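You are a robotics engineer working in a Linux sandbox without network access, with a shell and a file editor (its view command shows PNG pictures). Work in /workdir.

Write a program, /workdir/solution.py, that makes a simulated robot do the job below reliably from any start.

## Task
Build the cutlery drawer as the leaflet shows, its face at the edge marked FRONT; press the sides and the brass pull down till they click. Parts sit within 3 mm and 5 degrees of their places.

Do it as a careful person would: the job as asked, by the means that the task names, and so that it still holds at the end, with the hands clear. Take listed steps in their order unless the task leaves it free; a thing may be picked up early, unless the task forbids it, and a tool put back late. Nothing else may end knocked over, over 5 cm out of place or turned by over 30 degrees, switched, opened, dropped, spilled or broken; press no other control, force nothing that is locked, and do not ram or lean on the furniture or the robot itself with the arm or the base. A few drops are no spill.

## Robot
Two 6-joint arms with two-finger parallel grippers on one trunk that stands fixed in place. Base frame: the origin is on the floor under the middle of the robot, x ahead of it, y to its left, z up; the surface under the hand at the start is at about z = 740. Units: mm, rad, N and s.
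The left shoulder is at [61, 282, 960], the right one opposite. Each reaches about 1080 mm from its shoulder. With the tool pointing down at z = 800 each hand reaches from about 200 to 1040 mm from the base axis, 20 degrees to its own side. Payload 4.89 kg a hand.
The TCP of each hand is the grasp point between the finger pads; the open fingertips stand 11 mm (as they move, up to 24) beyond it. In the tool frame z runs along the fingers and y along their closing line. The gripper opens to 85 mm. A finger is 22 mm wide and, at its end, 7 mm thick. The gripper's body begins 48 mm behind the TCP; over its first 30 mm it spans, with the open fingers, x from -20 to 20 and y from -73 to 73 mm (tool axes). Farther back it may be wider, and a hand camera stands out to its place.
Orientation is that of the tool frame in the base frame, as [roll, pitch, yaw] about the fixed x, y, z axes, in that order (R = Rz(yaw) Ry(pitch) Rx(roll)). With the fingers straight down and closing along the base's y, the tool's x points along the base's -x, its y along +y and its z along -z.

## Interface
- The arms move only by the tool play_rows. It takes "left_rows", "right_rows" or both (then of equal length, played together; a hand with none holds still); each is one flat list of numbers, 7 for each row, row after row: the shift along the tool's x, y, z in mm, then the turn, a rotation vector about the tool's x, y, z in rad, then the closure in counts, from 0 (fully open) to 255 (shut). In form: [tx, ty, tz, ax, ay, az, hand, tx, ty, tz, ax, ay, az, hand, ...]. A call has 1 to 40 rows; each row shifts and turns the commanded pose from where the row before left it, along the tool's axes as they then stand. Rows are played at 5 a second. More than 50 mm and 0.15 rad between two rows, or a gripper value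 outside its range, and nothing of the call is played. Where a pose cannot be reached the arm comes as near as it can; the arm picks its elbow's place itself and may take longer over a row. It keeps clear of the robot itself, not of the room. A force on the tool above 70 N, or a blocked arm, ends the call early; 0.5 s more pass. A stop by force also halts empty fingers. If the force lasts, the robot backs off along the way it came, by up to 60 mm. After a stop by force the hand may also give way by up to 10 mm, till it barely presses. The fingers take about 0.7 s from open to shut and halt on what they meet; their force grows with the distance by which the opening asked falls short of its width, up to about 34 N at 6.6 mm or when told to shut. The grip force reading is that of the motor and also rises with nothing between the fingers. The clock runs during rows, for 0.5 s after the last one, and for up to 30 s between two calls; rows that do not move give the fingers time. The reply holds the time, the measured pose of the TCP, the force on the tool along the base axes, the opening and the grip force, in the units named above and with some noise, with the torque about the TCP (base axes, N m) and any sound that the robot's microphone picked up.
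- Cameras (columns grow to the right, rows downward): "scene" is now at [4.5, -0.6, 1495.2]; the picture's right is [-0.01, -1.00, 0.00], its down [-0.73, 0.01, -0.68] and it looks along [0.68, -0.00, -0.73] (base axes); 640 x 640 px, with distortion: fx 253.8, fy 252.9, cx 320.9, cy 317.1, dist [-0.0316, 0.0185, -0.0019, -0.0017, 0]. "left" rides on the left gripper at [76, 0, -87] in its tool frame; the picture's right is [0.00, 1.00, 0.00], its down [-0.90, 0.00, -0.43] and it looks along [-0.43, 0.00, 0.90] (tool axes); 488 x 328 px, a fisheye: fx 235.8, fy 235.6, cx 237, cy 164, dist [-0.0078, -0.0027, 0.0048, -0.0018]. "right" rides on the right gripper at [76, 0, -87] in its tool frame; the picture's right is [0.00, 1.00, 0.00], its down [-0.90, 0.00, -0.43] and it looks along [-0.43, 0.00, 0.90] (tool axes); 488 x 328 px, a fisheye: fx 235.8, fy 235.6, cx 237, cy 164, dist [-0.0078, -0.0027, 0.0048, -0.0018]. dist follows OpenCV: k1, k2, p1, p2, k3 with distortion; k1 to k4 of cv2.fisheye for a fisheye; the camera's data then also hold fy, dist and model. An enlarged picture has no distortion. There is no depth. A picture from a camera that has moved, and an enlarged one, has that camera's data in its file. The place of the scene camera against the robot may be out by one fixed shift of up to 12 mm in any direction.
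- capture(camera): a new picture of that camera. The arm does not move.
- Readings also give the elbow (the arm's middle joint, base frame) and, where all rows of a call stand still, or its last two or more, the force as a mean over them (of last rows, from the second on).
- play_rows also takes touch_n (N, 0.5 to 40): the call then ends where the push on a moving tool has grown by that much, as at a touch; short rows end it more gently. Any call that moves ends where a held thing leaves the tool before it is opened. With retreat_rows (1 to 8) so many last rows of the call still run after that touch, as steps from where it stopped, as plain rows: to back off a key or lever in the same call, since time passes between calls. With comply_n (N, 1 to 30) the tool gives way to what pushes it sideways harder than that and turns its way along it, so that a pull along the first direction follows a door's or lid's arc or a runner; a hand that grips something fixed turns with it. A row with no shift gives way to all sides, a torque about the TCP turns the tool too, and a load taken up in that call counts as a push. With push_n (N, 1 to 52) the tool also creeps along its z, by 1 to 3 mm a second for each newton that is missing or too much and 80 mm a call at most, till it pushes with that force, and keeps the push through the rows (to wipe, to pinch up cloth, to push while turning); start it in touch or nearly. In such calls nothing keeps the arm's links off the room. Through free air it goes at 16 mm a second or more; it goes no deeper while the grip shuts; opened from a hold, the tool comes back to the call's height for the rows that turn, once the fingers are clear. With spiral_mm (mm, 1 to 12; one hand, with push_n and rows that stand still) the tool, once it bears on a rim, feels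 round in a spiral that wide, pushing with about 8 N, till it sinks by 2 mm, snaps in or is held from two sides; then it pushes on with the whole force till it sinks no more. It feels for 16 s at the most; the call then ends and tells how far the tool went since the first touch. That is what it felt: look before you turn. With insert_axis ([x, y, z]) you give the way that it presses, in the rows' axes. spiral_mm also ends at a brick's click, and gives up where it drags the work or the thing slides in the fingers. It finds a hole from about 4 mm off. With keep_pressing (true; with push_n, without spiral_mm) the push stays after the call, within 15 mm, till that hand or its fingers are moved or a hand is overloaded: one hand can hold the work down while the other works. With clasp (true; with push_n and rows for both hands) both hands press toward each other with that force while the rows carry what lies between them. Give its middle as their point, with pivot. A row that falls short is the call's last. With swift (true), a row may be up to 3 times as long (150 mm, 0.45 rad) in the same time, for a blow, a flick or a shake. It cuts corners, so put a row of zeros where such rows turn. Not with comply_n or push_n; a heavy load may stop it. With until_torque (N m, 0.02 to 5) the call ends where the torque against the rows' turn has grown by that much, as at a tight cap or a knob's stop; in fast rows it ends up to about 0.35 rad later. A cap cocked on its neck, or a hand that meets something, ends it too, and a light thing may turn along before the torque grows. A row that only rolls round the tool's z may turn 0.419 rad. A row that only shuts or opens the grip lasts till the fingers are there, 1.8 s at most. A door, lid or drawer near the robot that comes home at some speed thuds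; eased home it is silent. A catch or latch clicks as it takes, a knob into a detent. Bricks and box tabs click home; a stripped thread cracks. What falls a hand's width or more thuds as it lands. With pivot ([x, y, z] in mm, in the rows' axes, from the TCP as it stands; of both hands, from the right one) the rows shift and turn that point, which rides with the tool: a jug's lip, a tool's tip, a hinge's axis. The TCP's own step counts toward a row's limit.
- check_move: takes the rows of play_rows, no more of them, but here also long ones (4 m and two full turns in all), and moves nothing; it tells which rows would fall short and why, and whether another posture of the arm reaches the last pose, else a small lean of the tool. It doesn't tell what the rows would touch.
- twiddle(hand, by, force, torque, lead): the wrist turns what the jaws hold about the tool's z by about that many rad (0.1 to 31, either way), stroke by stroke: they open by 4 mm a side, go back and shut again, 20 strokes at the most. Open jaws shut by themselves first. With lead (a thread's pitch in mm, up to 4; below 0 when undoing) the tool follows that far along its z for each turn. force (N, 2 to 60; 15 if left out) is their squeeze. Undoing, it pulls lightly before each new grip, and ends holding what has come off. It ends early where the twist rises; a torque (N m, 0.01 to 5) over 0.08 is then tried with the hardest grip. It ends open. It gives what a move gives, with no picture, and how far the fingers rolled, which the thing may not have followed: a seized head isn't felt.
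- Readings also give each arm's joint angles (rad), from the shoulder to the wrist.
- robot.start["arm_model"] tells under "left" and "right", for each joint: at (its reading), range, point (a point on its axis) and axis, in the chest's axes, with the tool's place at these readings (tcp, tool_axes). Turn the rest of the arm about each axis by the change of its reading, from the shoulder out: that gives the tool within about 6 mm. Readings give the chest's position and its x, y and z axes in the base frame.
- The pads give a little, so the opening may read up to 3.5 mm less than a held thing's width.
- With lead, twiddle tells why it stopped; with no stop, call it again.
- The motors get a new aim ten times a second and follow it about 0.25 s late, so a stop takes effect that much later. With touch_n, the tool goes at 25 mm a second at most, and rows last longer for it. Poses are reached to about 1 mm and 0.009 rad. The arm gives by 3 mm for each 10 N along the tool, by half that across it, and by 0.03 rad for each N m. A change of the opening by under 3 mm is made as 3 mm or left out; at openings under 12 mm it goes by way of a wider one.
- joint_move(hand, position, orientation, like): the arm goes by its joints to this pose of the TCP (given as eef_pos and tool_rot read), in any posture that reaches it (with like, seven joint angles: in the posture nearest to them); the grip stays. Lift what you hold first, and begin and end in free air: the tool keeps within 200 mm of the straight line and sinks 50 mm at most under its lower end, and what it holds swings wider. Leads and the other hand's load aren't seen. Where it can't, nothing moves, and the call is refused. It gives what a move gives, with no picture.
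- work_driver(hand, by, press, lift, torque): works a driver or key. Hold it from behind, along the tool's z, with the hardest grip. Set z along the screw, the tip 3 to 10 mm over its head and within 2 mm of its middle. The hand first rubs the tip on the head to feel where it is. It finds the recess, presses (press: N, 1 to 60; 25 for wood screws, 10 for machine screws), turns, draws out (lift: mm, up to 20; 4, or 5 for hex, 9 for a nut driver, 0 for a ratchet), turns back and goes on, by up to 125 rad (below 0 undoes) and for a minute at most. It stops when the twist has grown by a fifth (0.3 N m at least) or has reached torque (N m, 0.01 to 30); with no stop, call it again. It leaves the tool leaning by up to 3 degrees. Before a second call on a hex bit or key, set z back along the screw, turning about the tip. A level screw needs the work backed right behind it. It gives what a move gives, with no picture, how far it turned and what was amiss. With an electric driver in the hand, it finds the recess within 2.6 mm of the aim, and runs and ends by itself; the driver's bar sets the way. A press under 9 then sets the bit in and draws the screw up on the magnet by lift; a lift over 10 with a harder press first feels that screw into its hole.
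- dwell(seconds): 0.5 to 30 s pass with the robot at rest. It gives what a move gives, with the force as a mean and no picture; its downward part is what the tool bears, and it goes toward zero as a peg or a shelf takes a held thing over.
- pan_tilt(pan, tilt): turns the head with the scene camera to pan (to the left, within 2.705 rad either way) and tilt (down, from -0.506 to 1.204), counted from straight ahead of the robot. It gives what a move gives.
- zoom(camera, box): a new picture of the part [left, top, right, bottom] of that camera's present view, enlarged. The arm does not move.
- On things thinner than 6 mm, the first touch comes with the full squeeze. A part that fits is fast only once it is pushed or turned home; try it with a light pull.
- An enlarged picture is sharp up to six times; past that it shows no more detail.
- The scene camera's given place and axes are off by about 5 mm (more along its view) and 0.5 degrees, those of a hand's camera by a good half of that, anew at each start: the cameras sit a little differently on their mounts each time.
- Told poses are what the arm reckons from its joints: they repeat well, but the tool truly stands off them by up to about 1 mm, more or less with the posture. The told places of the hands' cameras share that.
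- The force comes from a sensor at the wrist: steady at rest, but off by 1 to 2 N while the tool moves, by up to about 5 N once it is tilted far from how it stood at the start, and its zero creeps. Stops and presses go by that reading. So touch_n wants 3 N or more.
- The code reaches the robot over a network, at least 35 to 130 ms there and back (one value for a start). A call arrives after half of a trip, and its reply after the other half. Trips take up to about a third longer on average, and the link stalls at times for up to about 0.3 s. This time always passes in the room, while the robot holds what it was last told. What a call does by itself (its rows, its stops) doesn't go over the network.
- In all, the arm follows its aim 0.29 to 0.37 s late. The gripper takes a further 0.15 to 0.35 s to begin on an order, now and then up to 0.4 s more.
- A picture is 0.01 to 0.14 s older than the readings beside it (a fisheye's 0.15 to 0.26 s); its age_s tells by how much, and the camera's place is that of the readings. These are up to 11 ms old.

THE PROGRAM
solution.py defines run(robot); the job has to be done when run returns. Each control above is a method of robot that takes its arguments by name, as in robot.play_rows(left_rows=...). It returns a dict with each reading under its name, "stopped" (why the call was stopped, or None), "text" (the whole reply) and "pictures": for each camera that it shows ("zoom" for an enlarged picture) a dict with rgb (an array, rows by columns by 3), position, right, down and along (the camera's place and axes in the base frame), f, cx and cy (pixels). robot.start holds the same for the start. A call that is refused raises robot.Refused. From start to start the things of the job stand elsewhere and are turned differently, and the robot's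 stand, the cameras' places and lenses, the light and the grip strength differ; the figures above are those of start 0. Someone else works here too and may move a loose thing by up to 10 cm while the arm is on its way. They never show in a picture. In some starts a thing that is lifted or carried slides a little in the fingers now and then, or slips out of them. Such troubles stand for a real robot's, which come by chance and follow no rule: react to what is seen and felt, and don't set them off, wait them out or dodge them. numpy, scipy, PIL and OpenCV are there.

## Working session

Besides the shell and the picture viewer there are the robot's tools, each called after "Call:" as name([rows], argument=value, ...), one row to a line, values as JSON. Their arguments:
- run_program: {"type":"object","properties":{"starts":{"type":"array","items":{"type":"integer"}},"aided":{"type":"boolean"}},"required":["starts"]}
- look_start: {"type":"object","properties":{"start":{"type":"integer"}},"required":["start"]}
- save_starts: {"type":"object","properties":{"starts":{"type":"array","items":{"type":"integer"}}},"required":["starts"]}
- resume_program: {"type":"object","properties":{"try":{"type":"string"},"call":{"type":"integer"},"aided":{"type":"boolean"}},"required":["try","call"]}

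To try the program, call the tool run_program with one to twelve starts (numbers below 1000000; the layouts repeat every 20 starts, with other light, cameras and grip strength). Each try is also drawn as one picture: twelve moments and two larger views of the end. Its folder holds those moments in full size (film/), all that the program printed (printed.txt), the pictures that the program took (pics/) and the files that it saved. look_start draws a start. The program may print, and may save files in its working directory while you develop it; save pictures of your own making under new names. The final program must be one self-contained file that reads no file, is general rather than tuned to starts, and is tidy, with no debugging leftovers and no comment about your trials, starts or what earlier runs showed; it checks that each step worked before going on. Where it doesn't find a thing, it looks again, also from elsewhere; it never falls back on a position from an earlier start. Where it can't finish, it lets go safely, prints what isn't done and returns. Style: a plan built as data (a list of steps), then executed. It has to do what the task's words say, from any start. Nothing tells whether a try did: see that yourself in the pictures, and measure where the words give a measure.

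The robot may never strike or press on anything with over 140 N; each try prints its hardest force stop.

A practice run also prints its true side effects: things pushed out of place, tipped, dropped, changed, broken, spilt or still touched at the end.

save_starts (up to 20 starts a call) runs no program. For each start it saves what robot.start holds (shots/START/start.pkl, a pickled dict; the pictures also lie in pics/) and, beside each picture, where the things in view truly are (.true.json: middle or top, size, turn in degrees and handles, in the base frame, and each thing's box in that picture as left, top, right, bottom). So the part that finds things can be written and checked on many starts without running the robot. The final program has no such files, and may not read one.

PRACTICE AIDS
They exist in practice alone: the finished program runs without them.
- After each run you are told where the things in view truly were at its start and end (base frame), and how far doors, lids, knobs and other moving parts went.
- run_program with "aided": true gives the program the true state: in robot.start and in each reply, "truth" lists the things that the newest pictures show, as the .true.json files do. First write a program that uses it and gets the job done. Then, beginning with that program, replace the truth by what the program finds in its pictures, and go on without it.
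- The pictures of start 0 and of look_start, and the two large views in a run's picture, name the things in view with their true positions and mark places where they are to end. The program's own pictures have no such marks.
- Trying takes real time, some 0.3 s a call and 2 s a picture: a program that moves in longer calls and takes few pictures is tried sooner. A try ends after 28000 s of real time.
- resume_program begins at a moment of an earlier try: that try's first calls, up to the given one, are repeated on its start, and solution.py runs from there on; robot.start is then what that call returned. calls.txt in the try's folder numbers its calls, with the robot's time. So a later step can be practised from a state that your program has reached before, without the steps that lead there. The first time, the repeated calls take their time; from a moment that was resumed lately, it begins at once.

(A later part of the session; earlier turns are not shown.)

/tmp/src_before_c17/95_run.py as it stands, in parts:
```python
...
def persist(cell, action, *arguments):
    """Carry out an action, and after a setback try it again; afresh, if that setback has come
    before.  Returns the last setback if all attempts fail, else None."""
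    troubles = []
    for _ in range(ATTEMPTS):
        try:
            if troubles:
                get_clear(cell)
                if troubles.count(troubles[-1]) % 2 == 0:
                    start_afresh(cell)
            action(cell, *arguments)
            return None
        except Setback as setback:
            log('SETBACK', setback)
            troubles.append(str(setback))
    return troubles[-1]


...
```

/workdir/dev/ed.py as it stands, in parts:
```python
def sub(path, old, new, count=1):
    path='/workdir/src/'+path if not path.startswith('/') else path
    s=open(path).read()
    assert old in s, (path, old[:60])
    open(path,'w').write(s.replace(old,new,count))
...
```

Call:
run_program(starts=[270,271,272,273,274,275,276,277,278,279])

```text
start 270: the program ran to its end; ended at 916 s after 517 calls; force stops 0; side effects: none; picture: runs/049_start270/film.png
truly, at the start (base frame, mm): drawer bottom middle [736.0, 31.0, 746.0], turned 93.0 degrees; inner front middle [625.0, -295.0, 784.0], turned -90.0 degrees; drawer back middle [670.0, -295.0, 784.0], turned -90.0 degrees; cross divider middle [508.0, -86.0, 762.0], turned 63.0 degrees; long divider middle [715.0, 310.0, 772.0], turned 0.0 degrees; long divider middle [715.0, 348.0, 772.0], turned 0.0 degrees; long divider middle [715.0, 386.0, 772.0], turned 0.0 degrees; short divider middle [669.0, 424.0, 772.0], turned 0.0 degrees; short divider middle [761.0, 424.0, 772.0], turned 0.0 degrees; drawer face middle [732.0, -295.0, 797.0], turned -90.0 degrees; top till middle [864.0, -386.0, 751.0], turned -105.0 degrees; left drawer side middle [715.0, 269.0, 779.0], turned -90.0 degrees; right drawer side middle [715.0, 225.0, 779.0], turned -90.0 degrees;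 edge pull middle [973.0, 335.0, 748.0], turned -147.0 degrees
truly, at the end (base frame, mm): drawer bottom middle [670.0, 14.0, 746.0], turned 93.0 degrees; inner front middle [793.0, 20.0, 786.0], turned 93.0 degrees; drawer back middle [547.0, 8.0, 786.0], turned 93.0 degrees; cross divider middle [612.0, 11.0, 774.0], turned 93.0 degrees; long divider middle [705.0, -43.0, 774.0], turned 3.0 degrees; long divider middle [700.0, 73.0, 774.0], turned 3.0 degrees; long divider middle [703.0, 15.0, 774.0], turned 3.0 degrees; short divider middle [582.0, -30.0, 774.0], turned 3.0 degrees; short divider middle [577.0, 49.0, 774.0], turned 3.0 degrees; drawer face middle [803.0, 19.0, 790.0], turned 93.0 degrees; top till middle [581.0, 9.0, 808.0], turned -87.0 degrees; left drawer side middle [676.0, -109.0, 782.0], turned 93.0 degrees; right drawer side middle [663.0, 136.0, 782.0], turned 93.0 degrees; edge pull middle [824.0, 20.0, 829.0], turned 93.0 degrees

start 271: the program ran to its end; ended at 823 s after 508 calls; force stops 0; side effects: none; picture: runs/049_start271/film.png
truly, at the start (base frame, mm): drawer bottom middle [701.0, 65.0, 746.0], turned -83.0 degrees; inner front middle [625.0, -245.0, 784.0], turned -90.0 degrees; drawer back middle [670.0, -245.0, 784.0], turned -90.0 degrees; cross divider middle [516.0, -213.0, 762.0], turned -130.0 degrees; long divider middle [715.0, 360.0, 772.0], turned 0.0 degrees; long divider middle [715.0, 398.0, 772.0], turned 0.0 degrees; long divider middle [715.0, 436.0, 772.0], turned 0.0 degrees; short divider middle [669.0, 474.0, 772.0], turned 0.0 degrees; short divider middle [761.0, 474.0, 772.0], turned 0.0 degrees; drawer face middle [732.0, -245.0, 797.0], turned -90.0 degrees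; top till middle [961.0, -244.0, 751.0], turned -86.0 degrees; left drawer side middle [715.0, 319.0, 779.0], turned -90.0 degrees; right drawer side middle [715.0, 275.0, 779.0], turned -90.0 degrees; edge pull middle [968.0, 450.0, 748.0], turned -26.0 degrees
truly, at the end (base frame, mm): drawer bottom middle [659.0, 68.0, 746.0], turned -81.0 degrees; inner front middle [537.0, 49.0, 786.0], turned -81.0 degrees; drawer back middle [781.0, 86.0, 786.0], turned -81.0 degrees; cross divider middle [716.0, 77.0, 774.0], turned -81.0 degrees; long divider middle [619.0, 121.0, 774.0], turned 9.0 degrees; long divider middle [636.0, 6.0, 774.0], turned 9.0 degrees; long divider middle [626.0, 63.0, 774.0], turned 9.0 degrees; short divider middle [743.0, 120.0, 774.0], turned 9.0 degrees; short divider middle [755.0, 43.0, 774.0], turned 9.0 degrees; drawer face middle [527.0, 49.0, 790.0], turned -81.0 degrees; top till middle [746.0, 81.0, 808.0], turned -82.0 degrees; left drawer side middle [640.0, 190.0, 782.0], turned -81.0 degrees; right drawer side middle [677.0, -54.0, 782.0], turned -81.0 degrees; edge pull middle [506.0, 46.0, 829.0], turned -81.0 degrees

start 272: the program ran to its end; ended at 908 s after 512 calls; force stops 0; side effects: none; picture: runs/049_start272/film.png
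truly, at the start (base frame, mm): drawer bottom middle [629.0, -112.0, 746.0], turned 178.0 degrees; inner front middle [625.0, -445.0, 784.0], turned -90.0 degrees; drawer back middle [670.0, -445.0, 784.0], turned -90.0 degrees; cross divider middle [519.0, -386.0, 762.0], turned 58.0 degrees; long divider middle [715.0, 160.0, 772.0], turned 0.0 degrees; long divider middle [715.0, 198.0, 772.0], turned 0.0 degrees; long divider middle [715.0, 236.0, 772.0], turned 0.0 degrees; short divider middle [669.0, 274.0, 772.0], turned 0.0 degrees; short divider middle [761.0, 274.0, 772.0], turned 0.0 degrees; drawer face middle [732.0, -445.0, 797.0], turned -90.0 degrees; top till middle [883.0, -400.0, 751.0], turned 91.0 degrees; left drawer side middle [715.0, 119.0, 779.0], turned -90.0 degrees; right drawer side middle [715.0, 75.0, 779.0], turned -90.0 degrees; edge pull middle [840.0, 349.0, 748.0], turned -9.0 degrees
truly, at the end (base frame, mm): drawer bottom middle [642.0, -131.0, 746.0], turned 178.0 degrees; inner front middle [647.0, -8.0, 786.0], turned 178.0 degrees; drawer back middle [637.0, -254.0, 786.0], turned 178.0 degrees; cross divider middle [640.0, -189.0, 774.0], turned 178.0 degrees; long divider middle [701.0, -101.0, 774.0], turned -92.0 degrees; long divider middle [643.0, -99.0, 774.0], turned -92.0 degrees; long divider middle [585.0, -97.0, 774.0], turned -92.0 degrees; short divider middle [678.0, -223.0, 774.0], turned -92.0 degrees; short divider middle [599.0, -220.0, 774.0], turned -92.0 degrees; drawer face middle [648.0, 2.0, 790.0], turned 178.0 degrees; top till middle [639.0, -219.0, 808.0], turned 178.0 degrees; left drawer side middle [765.0, -136.0, 782.0], turned 178.0 degrees; right drawer side middle [519.0, -126.0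, 782.0], turned 178.0 degrees; edge pull middle [649.0, 23.0, 829.0], turned 178.0 degrees

start 273: the program ran to its end; ended at 875 s after 558 calls; force stops 0; side effects: none; picture: runs/049_start273/film.png
truly, at the start (base frame, mm): drawer bottom middle [804.0, -12.0, 746.0], turned 84.0 degrees; inner front middle [775.0, -345.0, 784.0], turned -90.0 degrees; drawer back middle [820.0, -345.0, 784.0], turned -90.0 degrees; cross divider middle [651.0, -299.0, 762.0], turned -62.0 degrees; long divider middle [865.0, 260.0, 772.0], turned 0.0 degrees; long divider middle [865.0, 298.0, 772.0], turned 0.0 degrees; long divider middle [865.0, 336.0, 772.0], turned 0.0 degrees; short divider middle [819.0, 374.0, 772.0], turned 0.0 degrees; short divider middle [911.0, 374.0, 772.0], turned 0.0 degrees; drawer face middle [882.0, -345.0, 797.0], turned -90.0 degrees; top till middle [1017.0, -411.0, 751.0], turned 64.0 degrees; left drawer side middle [865.0, 219.0, 779.0], turned -90.0 degrees; right drawer side middle [865.0, 175.0, 779.0], turned -90.0 degrees; edge pull middle [950.0, 460.0, 748.0], turned -65.0 degrees
truly, at the end (base frame, mm): drawer bottom middle [751.0, -12.0, 746.0], turned 83.0 degrees; inner front middle [873.0, -25.0, 786.0], turned 83.0 degrees; drawer back middle [628.0, 2.0, 786.0], turned 83.0 degrees; cross divider middle [693.0, -6.0, 774.0], turned 83.0 degrees; long divider middle [777.0, -73.0, 774.0], turned -6.0 degrees; long divider middle [784.0, -16.0, 774.0], turned -6.0 degrees; long divider middle [789.0, 42.0, 774.0], turned -6.0 degrees; short divider middle [656.0, -40.0, 774.0], turned -7.0 degrees; short divider middle [665.0, 37.0, 774.0], turned -7.0 degrees; drawer face middle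 [884.0, -28.0, 790.0], turned 83.0 degrees; top till middle [663.0, -2.0, 808.0], turned 83.0 degrees; left drawer side middle [737.0, -134.0, 782.0], turned 83.0 degrees; right drawer side middle [765.0, 110.0, 782.0], turned 83.0 degrees; edge pull middle [905.0, -30.0, 829.0], turned 83.0 degrees

start 274: the program ran to its end; ended at 1038 s after 615 calls; force stops 0; side effects: none; picture: runs/049_start274/film.png
truly, at the start (base frame, mm): drawer bottom middle [754.0, -78.0, 746.0], turned -95.0 degrees; inner front middle [725.0, -395.0, 784.0], turned -90.0 degrees; drawer back middle [770.0, -395.0, 784.0], turned -90.0 degrees; cross divider middle [611.0, -333.0, 746.0], turned 103.0 degrees; long divider middle [815.0, 210.0, 772.0], turned 0.0 degrees; long divider middle [815.0, 248.0, 772.0], turned 0.0 degrees; long divider middle [815.0, 286.0, 772.0], turned 0.0 degrees; short divider middle [769.0, 324.0, 772.0], turned 0.0 degrees; short divider middle [861.0, 324.0, 772.0], turned 0.0 degrees; drawer face middle [832.0, -395.0, 797.0], turned -90.0 degrees; top till middle [928.0, -402.0, 751.0], turned -81.0 degrees; left drawer side middle [815.0, 169.0, 779.0], turned -90.0 degrees; right drawer side middle [815.0, 125.0, 779.0], turned -90.0 degrees; edge pull middle [1039.0, 317.0, 748.0], turned -20.0 degrees
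truly, at the end (base frame, mm): drawer bottom middle [724.0, -57.0, 746.0], turned -92.0 degrees; inner front middle [601.0, -52.0, 786.0], turned -92.0 degrees; drawer back middle [847.0, -62.0, 786.0], turned -92.0 degrees; cross divider middle [782.0, -59.0, 774.0], turned -92.0 degrees; long divider middle [694.0, 2.0, 774.0], turned -2.0 degrees; long divider middle [690.0, -114.0, 774.0], turned -2.0 degrees; long divider middle [692.0, -56.0, 774.0], turned -2.0 degrees; short divider middle [817.0, -22.0, 774.0], turned -2.0 degrees; short divider middle [813.0, -100.0, 774.0], turned -2.0 degrees; drawer face middle [591.0, -50.0, 790.0], turned -92.0 degrees; top till middle [812.0, -60.0, 808.0], turned -92.0 degrees; left drawer side middle [729.0, 66.0, 782.0], turned -92.0 degrees; right drawer side middle [719.0, -180.0, 782.0], turned -92.0 degrees; edge pull middle [569.0, -49.0, 829.0], turned -92.0 degrees

start 275: the program ran to its end; ended at 914 s after 524 calls; force stops 0; side effects: none; picture: runs/049_start275/film.png
truly, at the start (base frame, mm): drawer bottom middle [783.0, -29.0, 746.0], turned -100.0 degrees; inner front middle [725.0, -345.0, 784.0], turned -90.0 degrees; drawer back middle [770.0, -345.0, 784.0], turned -90.0 degrees; cross divider middle [617.0, -324.0, 762.0], turned -93.0 degrees; long divider middle [815.0, 260.0, 772.0], turned 0.0 degrees; long divider middle [815.0, 298.0, 772.0], turned 0.0 degrees; long divider middle [815.0, 336.0, 772.0], turned 0.0 degrees; short divider middle [769.0, 374.0, 772.0], turned 0.0 degrees; short divider middle [861.0, 374.0, 772.0], turned 0.0 degrees; drawer face middle [832.0, -345.0, 797.0], turned -90.0 degrees; top till middle [986.0, -425.0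, 751.0], turned 53.0 degrees; left drawer side middle [815.0, 219.0, 779.0], turned -90.0 degrees; right drawer side middle [815.0, 175.0, 779.0], turned -90.0 degrees; edge pull middle [635.0, 302.0, 748.0], turned -104.0 degrees
truly, at the end (base frame, mm): drawer bottom middle [727.0, -30.0, 746.0], turned -99.0 degrees; inner front middle [605.0, -10.0, 786.0], turned -99.0 degrees; drawer back middle [848.0, -50.0, 786.0], turned -99.0 degrees; cross divider middle [783.0, -40.0, 774.0], turned -99.0 degrees; long divider middle [704.0, 32.0, 774.0], turned -9.0 degrees; long divider middle [694.0, -25.0, 774.0], turned -9.0 degrees; long divider middle [685.0, -83.0, 774.0], turned -9.0 degrees; short divider middle [821.0, -6.0, 774.0], turned -9.0 degrees; short divider middle [810.0, -84.0, 774.0], turned -9.0 degrees; drawer face middle [595.0, -8.0, 790.0], turned -99.0 degrees; top till middle [812.0, -44.0, 808.0], turned 80.0 degrees; left drawer side middle [746.0, 91.0, 782.0], turned -99.0 degrees; right drawer side middle [707.0, -151.0, 782.0], turned -99.0 degrees; edge pull middle [574.0, -4.0, 829.0], turned -99.0 degrees

start 276: the program ran to its end; ended at 791 s after 490 calls; force stops 0; side effects: none; picture: runs/049_start276/film.png
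truly, at the start (base frame, mm): drawer bottom middle [708.0, -55.0, 746.0], turned -87.0 degrees; inner front middle [625.0, -395.0, 784.0], turned -90.0 degrees; drawer back middle [670.0, -395.0, 784.0], turned -90.0 degrees; cross divider middle [580.0, -395.0, 772.0], turned -90.0 degrees; long divider middle [715.0, 210.0, 772.0], turned 0.0 degrees; long divider middle [715.0, 248.0, 772.0], turned 0.0 degrees; long divider middle [715.0, 286.0, 772.0], turned 0.0 degrees; short divider middle [669.0, 324.0, 772.0], turned 0.0 degrees; short divider middle [761.0, 324.0, 772.0], turned 0.0 degrees; drawer face middle [732.0, -395.0, 797.0], turned -90.0 degrees; top till middle [838.0, -354.0, 751.0], turned -110.0 degrees; left drawer side middle [715.0, 169.0, 779.0], turned -90.0 degrees; right drawer side middle [715.0, 125.0, 779.0], turned -90.0 degrees; edge pull middle [775.0, 401.0, 748.0], turned 86.0 degrees
truly, at the end (base frame, mm): drawer bottom middle [665.0, -95.0, 746.0], turned -87.0 degrees; inner front middle [542.0, -102.0, 786.0], turned -87.0 degrees; drawer back middle [788.0, -88.0, 786.0], turned -87.0 degrees; cross divider middle [723.0, -92.0, 774.0], turned -87.0 degrees; long divider middle [630.0, -39.0, 774.0], turned 3.0 degrees; long divider middle [632.0, -98.0, 774.0], turned 3.0 degrees; long divider middle [636.0, -155.0, 774.0], turned 3.0 degrees; short divider middle [753.0, -51.0, 774.0], turned 3.0 degrees; short divider middle [758.0, -129.0, 774.0], turned 3.0 degrees; drawer face middle [531.0, -102.0, 790.0], turned -87.0 degrees; top till middle [753.0, -91.0, 808.0], turned -86.0 degrees; left drawer side middle [658.0, 27.0, 782.0], turned -87.0 degrees; right drawer side middle [671.0, -218.0, 782.0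], turned -87.0 degrees; edge pull middle [510.0, -103.0, 829.0], turned -87.0 degrees

start 277: the program ran to its end; ended at 849 s after 504 calls; force stops 0; side effects: none; picture: runs/049_start277/film.png
truly, at the start (base frame, mm): drawer bottom middle [806.0, 4.0, 746.0], turned 93.0 degrees; inner front middle [725.0, -345.0, 784.0], turned -90.0 degrees; drawer back middle [770.0, -345.0, 784.0], turned -90.0 degrees; cross divider middle [787.0, -172.0, 762.0], turned -179.0 degrees; long divider middle [815.0, 260.0, 772.0], turned 0.0 degrees; long divider middle [815.0, 298.0, 772.0], turned 0.0 degrees; long divider middle [815.0, 336.0, 772.0], turned 0.0 degrees; short divider middle [769.0, 374.0, 772.0], turned 0.0 degrees; short divider middle [861.0, 374.0, 772.0], turned 0.0 degrees; drawer face middle [832.0, -345.0, 797.0], turned -90.0 degrees; top till middle [1002.0, -367.0, 751.0], turned -158.0 degrees; left drawer side middle [815.0, 219.0, 779.0], turned -90.0 degrees; right drawer side middle [815.0, 175.0, 779.0], turned -90.0 degrees; edge pull middle [1100.0, 312.0, 748.0], turned -172.0 degrees
truly, at the end (base frame, mm): drawer bottom middle [715.0, -54.0, 746.0], turned 93.0 degrees; inner front middle [838.0, -48.0, 786.0], turned 93.0 degrees; drawer back middle [592.0, -61.0, 786.0], turned 93.0 degrees; cross divider middle [657.0, -57.0, 774.0], turned 93.0 degrees; long divider middle [751.0, -110.0, 774.0], turned 3.0 degrees; long divider middle [748.0, -52.0, 774.0], turned 3.0 degrees; long divider middle [745.0, 6.0, 774.0], turned 3.0 degrees; short divider middle [622.0, -20.0, 774.0], turned 3.0 degrees; short divider middle [626.0, -98.0, 774.0], turned 3.0 degrees; drawer face middle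 [849.0, -48.0, 790.0], turned 93.0 degrees; top till middle [627.0, -58.0, 808.0], turned -87.0 degrees; left drawer side middle [721.0, -177.0, 782.0], turned 93.0 degrees; right drawer side middle [709.0, 69.0, 782.0], turned 93.0 degrees; edge pull middle [870.0, -47.0, 829.0], turned 93.0 degrees

start 278: the program ran to its end; ended at 890 s after 541 calls; force stops 0; side effects: none; picture: runs/049_start278/film.png
truly, at the start (base frame, mm): drawer bottom middle [673.0, 20.0, 746.0], turned -3.0 degrees; inner front middle [625.0, -295.0, 784.0], turned -90.0 degrees; drawer back middle [670.0, -295.0, 784.0], turned -90.0 degrees; cross divider middle [477.0, -164.0, 762.0], turned -101.0 degrees; long divider middle [715.0, 310.0, 772.0], turned 0.0 degrees; long divider middle [715.0, 348.0, 772.0], turned 0.0 degrees; long divider middle [715.0, 386.0, 772.0], turned 0.0 degrees; short divider middle [669.0, 424.0, 772.0], turned 0.0 degrees; short divider middle [761.0, 424.0, 772.0], turned 0.0 degrees; drawer face middle [732.0, -295.0, 797.0], turned -90.0 degrees; top till middle [956.0, -303.0, 751.0], turned 133.0 degrees; left drawer side middle [715.0, 269.0, 779.0], turned -90.0 degrees; right drawer side middle [715.0, 225.0, 779.0], turned -90.0 degrees; edge pull middle [877.0, 378.0, 748.0], turned -34.0 degrees
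truly, at the end (base frame, mm): drawer bottom middle [673.0, 20.0, 746.0], turned -3.0 degrees; inner front middle [666.0, -103.0, 786.0], turned -3.0 degrees; drawer back middle [681.0, 143.0, 786.0], turned -3.0 degrees; cross divider middle [676.0, 78.0, 774.0], turned -3.0 degrees; long divider middle [614.0, -9.0, 774.0], turned -93.0 degrees; long divider middle [729.0, -16.0, 774.0], turned -93.0 degrees; long divider middle [671.0, -12.0, 774.0], turned -93.0 degrees; short divider middle [640.0, 113.0, 774.0], turned -93.0 degrees; short divider middle [718.0, 108.0, 774.0], turned -94.0 degrees; drawer face middle [665.0, -113.0, 790.0], turned -3.0 degrees; top till middle [678.0, 108.0, 808.0], turned 176.0 degrees; left drawer side middle [550.0, 27.0, 782.0], turned -3.0 degrees; right drawer side middle [796.0, 13.0, 782.0], turned -3.0 degrees; edge pull middle [664.0, -134.0, 829.0], turned -3.0 degrees

start 279: the program ran to its end; ended at 807 s after 488 calls; force stops 0; side effects: none; picture: runs/049_start279/film.png
truly, at the start (base frame, mm): drawer bottom middle [733.0, 29.0, 746.0], turned -175.0 degrees; inner front middle [625.0, -295.0, 784.0], turned -90.0 degrees; drawer back middle [670.0, -295.0, 784.0], turned -90.0 degrees; cross divider middle [518.0, -118.0, 762.0], turned -121.0 degrees; long divider middle [715.0, 310.0, 772.0], turned 0.0 degrees; long divider middle [715.0, 348.0, 772.0], turned 0.0 degrees; long divider middle [715.0, 386.0, 772.0], turned 0.0 degrees; short divider middle [669.0, 424.0, 772.0], turned 0.0 degrees; short divider middle [761.0, 424.0, 772.0], turned 0.0 degrees; drawer face middle [732.0, -295.0, 797.0], turned -90.0 degrees; top till middle [926.0, -271.0, 751.0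], turned 26.0 degrees; left drawer side middle [715.0, 269.0, 779.0], turned -90.0 degrees; right drawer side middle [715.0, 225.0, 779.0], turned -90.0 degrees; edge pull middle [958.0, 444.0, 748.0], turned 11.0 degrees
truly, at the end (base frame, mm): drawer bottom middle [721.0, 12.0, 746.0], turned -172.0 degrees; inner front middle [705.0, 135.0, 786.0], turned -172.0 degrees; drawer back middle [738.0, -109.0, 786.0], turned -172.0 degrees; cross divider middle [729.0, -45.0, 774.0], turned -172.0 degrees; long divider middle [775.0, 53.0, 774.0], turned -82.0 degrees; long divider middle [660.0, 36.0, 774.0], turned -82.0 degrees; long divider middle [717.0, 44.0, 774.0], turned -82.0 degrees; short divider middle [772.0, -72.0, 774.0], turned -82.0 degrees; short divider middle [695.0, -82.0, 774.0], turned -82.0 degrees; drawer face middle [705.0, 144.0, 790.0], turned -172.0 degrees; top till middle [733.0, -75.0, 808.0], turned 8.0 degrees; left drawer side middle [843.0, 29.0, 782.0], turned -172.0 degrees; right drawer side middle [599.0, -4.0, 782.0], turned -172.0 degrees; edge pull middle [702.0, 165.0, 830.0], turned -172.0 degrees
```

```bash
cd /workdir; md5sum solution.py /tmp/final_c17.py; ls runs/049_start270; for r in runs/049*; do echo "== $r: $(cat $r/printed.txt | head -3)"; done; head -5 runs/049_start270/calls.txt; grep -l -i "thud\|left the tool" runs/049*/*.txt
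```

```text
9a5dd5a3e9b64b0be156d7e0748fa472  solution.py
9a5dd5a3e9b64b0be156d7e0748fa472  /tmp/final_c17.py
calls.txt
film
film.png
pics
printed.txt
solution.py
== runs/049_start270: 
== runs/049_start271: 
== runs/049_start272: 
== runs/049_start273: 
== runs/049_start274: 
== runs/049_start275: 
== runs/049_start276: 
== runs/049_start277: 
== runs/049_start278: 
== runs/049_start279: 
1 3.2 s play_rows
2 6.5 s play_rows
3 6.7 s zoom
4 6.9 s zoom
5 7.0 s zoom
```

View /workdir/runs/049_start274/film.png

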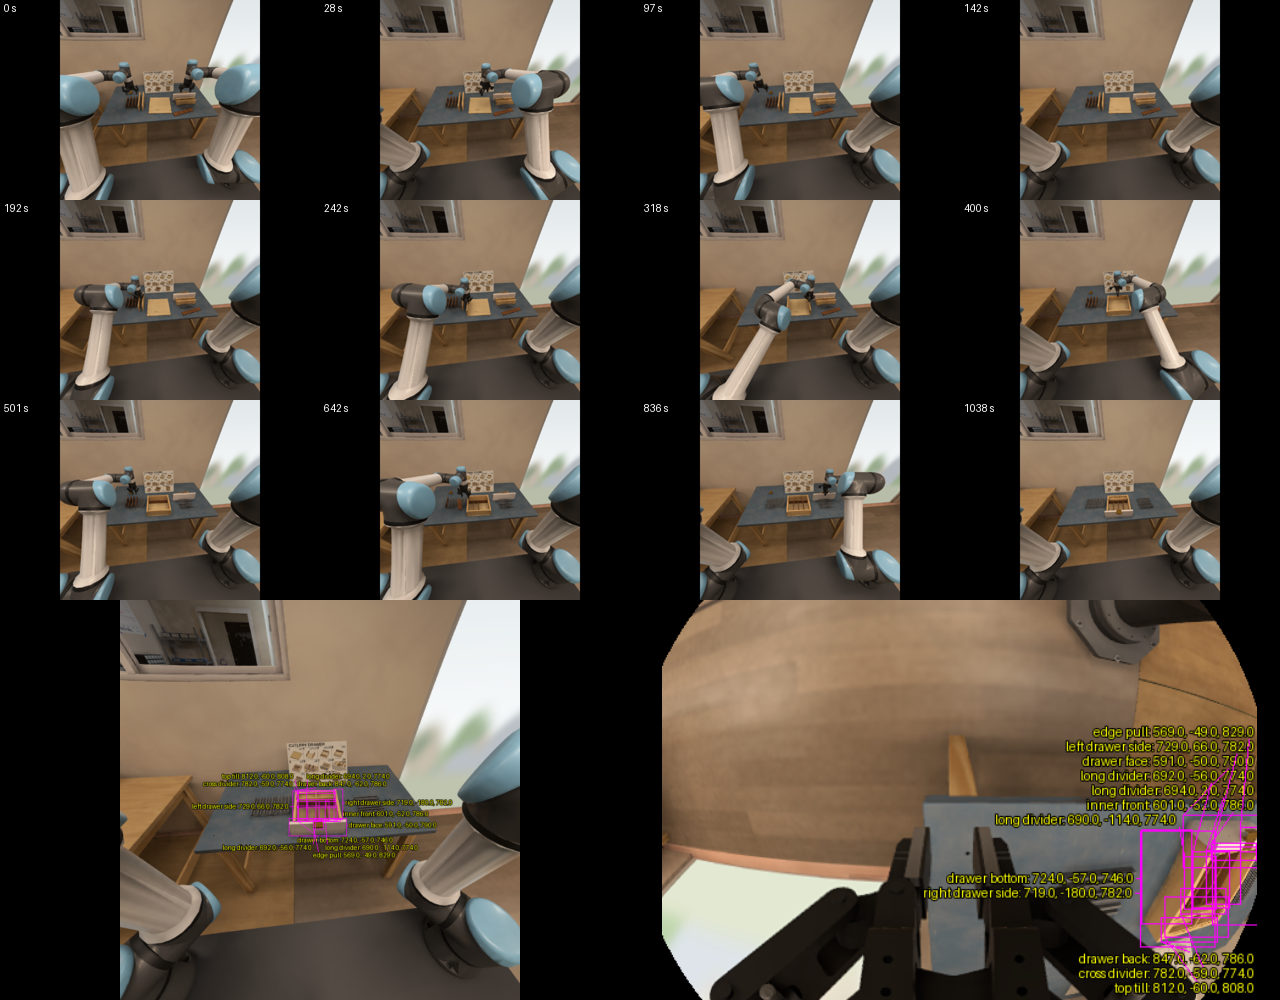

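```bash
cd /workdir; cat > dev/measure.py <<'EOF'
# end states as told by run_program -> offsets from the seats, in the drawer's frame
import sys, re, numpy as np
SEATS={'bottom':[(0,0,746,0)],'if':[(0,-123,786,0)],'back':[(0,123,786,0)],'cross':[(0,58,774,0)],
 'long':[(x,-32.5,774,90) for x in(-58,0,58)],'short':[(x,90.5,774,90) for x in(-38.7,38.7)],
 'face':[(0,-133.7,790,0)],'till':[(0,88,808,0)],'ls':[(-123,0,782,0)],'rs':[(123,0,782,0)],'pull':[(0,-154.4,829.5,0)]}
ORDER='bottom if back cross long long long short short face till ls rs pull'.split()
for line in open(sys.argv[1]):
    v=list(map(float,line.split())); start,v=int(v[0]),np.array(v[1:]).reshape(-1,4)
    # the yaw is told to a degree only: refine it by the sides and the boards
    a=v[12,:2]-v[11,:2]; b=v[2,:2]-v[1,:2]; yaw=np.arctan2(a[1]-b[0],a[0]+b[1])
    assert abs((np.degrees(yaw)-v[0,3]+180)%360-180)<1.2,'front'
    R=np.array([[np.cos(yaw),np.sin(yaw)],[-np.sin(yaw),np.cos(yaw)]]); out=[]
    for n,p in zip(ORDER,v):
        q=np.r_[R@(p[:2]-v[0,:2]),p[2]]
        s=min(SEATS[n],key=lambda s:np.linalg.norm(q-s[:3])); period=180 if n in('long','short','till','cross') else 360
        out.append((np.linalg.norm(q-s[:3]),abs((p[3]-v[0,3]-s[3]+period/2)%period-period/2),n,(q-s[:3]).round(1)))
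    w=max(out,key=lambda o:o[0]); print(start,'worst %.1f mm'%w[0],w[2],w[3],'turn %.0f'%max(o[1] for o in out),'| face',out[9][3],'till',out[10][3],'pull',out[13][3])
EOF
cat > /tmp/e049.txt <<'EOF'
270 670 14 746 93 793 20 786 93 547 8 786 93 612 11 774 93 705 -43 774 3 700 73 774 3 703 15 774 3 582 -30 774 3 577 49 774 3 803 19 790 93 581 9 808 -87 676 -109 782 93 663 136 782 93 824 20 829 93
271 659 68 746 -81 537 49 786 -81 781 86 786 -81 716 77 774 -81 619 121 774 9 636 6 774 9 626 63 774 9 743 120 774 9 755 43 774 9 527 49 790 -81 746 81 808 -82 640 190 782 -81 677 -54 782 -81 506 46 829 -81
272 642 -131 746 178 647 -8 786 178 637 -254 786 178 640 -189 774 178 701 -101 774 -92 643 -99 774 -92 585 -97 774 -92 678 -223 774 -92 599 -220 774 -92 648 2 790 178 639 -219 808 178 765 -136 782 178 519 -126 782 178 649 23 829 178
273 751 -12 746 83 873 -25 786 83 628 2 786 83 693 -6 774 83 777 -73 774 -6 784 -16 774 -6 789 42 774 -6 656 -40 774 -7 665 37 774 -7 884 -28 790 83 663 -2 808 83 737 -134 782 83 765 110 782 83 905 -30 829 83
274 724 -57 746 -92 601 -52 786 -92 847 -62 786 -92 782 -59 774 -92 694 2 774 -2 690 -114 774 -2 692 -56 774 -2 817 -22 774 -2 813 -100 774 -2 591 -50 790 -92 812 -60 808 -92 729 66 782 -92 719 -180 782 -92 569 -49 829 -92
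275 727 -30 746 -99 605 -10 786 -99 848 -50 786 -99 783 -40 774 -99 704 32 774 -9 694 -25 774 -9 685 -83 774 -9 821 -6 774 -9 810 -84 774 -9 595 -8 790 -99 812 -44 808 80 746 91 782 -99 707 -151 782 -99 574 -4 829 -99
276 665 -95 746 -87 542 -102 786 -87 788 -88 786 -87 723 -92 774 -87 630 -39 774 3 632 -98 774 3 636 -155 774 3 753 -51 774 3 758 -129 774 3 531 -102 790 -87 753 -91 808 -86 658 27 782 -87 671 -218 782 -87 510 -103 829 -87
277 715 -54 746 93 838 -48 786 93 592 -61 786 93 657 -57 774 93 751 -110 774 3 748 -52 774 3 745 6 774 3 622 -20 774 3 626 -98 774 3 849 -48 790 93 627 -58 808 -87 721 -177 782 93 709 69 782 93 870 -47 829 93
278 673 20 746 -3 666 -103 786 -3 681 143 786 -3 676 78 774 -3 614 -9 774 -93 729 -16 774 -93 671 -12 774 -93 640 113 774 -93 718 108 774 -94 665 -113 790 -3 678 108 808 176 550 27 782 -3 796 13 782 -3 664 -134 829 -3
279 721 12 746 -172 705 135 786 -172 738 -109 786 -172 729 -45 774 -172 775 53 774 -82 660 36 774 -82 717 44 774 -82 772 -72 774 -82 695 -82 774 -82 705 144 790 -172 733 -75 808 8 843 29 782 -172 599 -4 782 -172 702 165 830 -172
EOF
python3 dev/measure.py /tmp/e049.txt; ls dev
```

```text
270 worst 1.9 mm pull [-1.8  0.3 -0.5] turn 0 | face [-1.8  0.6  0. ] till [-0.5  1.1  0. ] pull [-1.8  0.3 -0.5]
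271 worst 1.3 mm pull [-1.2 -0.2 -0.5] turn 1 | face [-1.   0.3  0. ] till [ 0.2 -0.   0. ] pull [-1.2 -0.2 -0.5]
272 worst 1.0 mm short [-1. -0.  0.] turn 0 | face [-0.6  0.6  0. ] till [-0.6  0.   0. ] pull [-0.7  0.2 -0.5]
273 worst 1.1 mm face [-1.  -0.3  0. ] turn 1 | face [-1.  -0.3  0. ] till [0.1 0.6 0. ] pull [-0.7 -0.6 -0.5]
274 worst 1.9 mm pull [-1.7 -0.8 -0.5] turn 0 | face [-1.6  0.5  0. ] till [-0.6  0.   0. ] pull [-1.7 -0.8 -0.5]
275 worst 1.9 mm till [ 0.2 -1.9  0. ] turn 1 | face [-0.5 -0.1  0. ] till [ 0.2 -1.9  0. ] pull [-1.1 -0.8 -0.5]
276 worst 1.3 mm long [ 1.2 -0.6  0. ] turn 1 | face [-0.4 -0.5  0. ] till [0.8 0.1 0. ] pull [-0.5 -0.8 -0.5]
277 worst 1.3 mm pull [-0.9 -0.8 -0.5] turn 0 | face [-0.8 -0.4  0. ] till [0.5 0.1 0. ] pull [-0.9 -0.8 -0.5]
278 worst 1.0 mm short [ 1. -0.  0.] turn 1 | face [-0.2  0.5  0. ] till [-0.2  0.1  0. ] pull [ 0.1  0.1 -0.5]
279 worst 2.0 mm face [-1.8  0.7  0. ] turn 0 | face [-1.8  0.7  0. ] till [-0.2 -0.2  0. ] pull [-1.7  0.2  0.5]
brief.sh
build.sh
cmp_find.py
collect.py
common.py
dump.py
ed.py
final.sh
final_err.py
hooks.py
hooks2.py
lastpic.py
lg.sh
lib0.py
measure.py
mk_fallen.py
mk_findset.py
mk_leaf.py
mont.py
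r_survey.py
rect.py
replay.py
rims.py
snap.py
sv.py
t_131.py
t_184.py
t_184b.py
t_big.py
t_cal.py
t_cal2.py
t_cal3.py
t_caps.py
t_col.py
t_conf.py
t_conf2.py
t_conf6.py
t_drawer.py
t_ev.py
t_ev2.py
t_ev3.py
t_face.py
t_face2.py
t_face3.py
t_fallen.py
t_find.py
t_find2.py
t_find3.py
t_flip.py
t_grip.py
t_hand.py
t_ink.py
t_leaf.py
t_len.py
t_len2.py
t_len3.py
t_m2.py
t_m3.py
t_m4.py
t_m5.py
t_m6.py
t_m7.py
t_mask.py
t_meas.py
t_mem.py
t_plan.py
t_pull.py
t_pull2.py
t_pullfit.py
t_rake.py
t_shape.py
t_show.py
t_site.py
t_site2.py
t_site3.py
t_stage.py
t_stage2.py
t_sym.py
t_v6.py
t_v7.py
unused.py
v1.py
v2.py
v3.py
v4.py
v5.py
x_a.py
x_dragtest.py
x_drop.py
x_p.py
x_pull.py
x_rake.py
x_till.py
```

```bash
cd /workdir; python3 - <<'EOF'
exec(open('dev/ed.py').read())
sub('95_run.py',"""            log('SETBACK', setback)
""","""            log('SETBACK', setback)
            print(f"Setback: {setback}.")
""")
EOF
bash dev/final.sh; diff /tmp/final_c17.py solution.py; awk 'length>100' solution.py; cp solution.py /tmp/final_c17b.py; md5sum solution.py; tail -42 solution.py
```

```text
2779a2780
>             print(f"Setback: {setback}.")
3d1dfc5a82aa3c480a3bb178e36f78f4  solution.py

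def start_afresh(cell):
    """Set down what is held, take the hands away, and doubt the drawer and the part at issue."""
    cell.world.drawer_doubted = True
    finish(cell)
    if cell.part and cell.part.pose is not None:
        cell.part.lose()


def persist(cell, action, *arguments):
    """Carry out an action, and after a setback try it again; afresh, if that setback has come
    before.  Returns the last setback if all attempts fail, else None."""
    troubles = []
    for _ in range(ATTEMPTS):
        try:
            if troubles:
                get_clear(cell)
                if troubles.count(troubles[-1]) % 2 == 0:
                    start_afresh(cell)
            action(cell, *arguments)
            return None
        except Setback as setback:
            print(f"Setback: {setback}.")
            troubles.append(str(setback))
    return troubles[-1]


PLAN = [("finding the parts", survey), ("laying out the bottom", prepare),
        *((f"building in the {step.part}", build_in, step) for step in ASSEMBLY),
        ("making sure of the catches", check_catches)]


def run(robot):
    cell = Cell(robot, [step.part for step in ASSEMBLY])
    for index, (_, action, *arguments) in enumerate(PLAN):
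        trouble = persist(cell, action, *arguments)
        if trouble:
            print(f"Given up: {trouble}. Not done: {', '.join(name for name, *_ in PLAN[index:])}.")
            break
    trouble = persist(cell, finish)
    if trouble:
        print(f"The hands aren't clear: {trouble}.")
```

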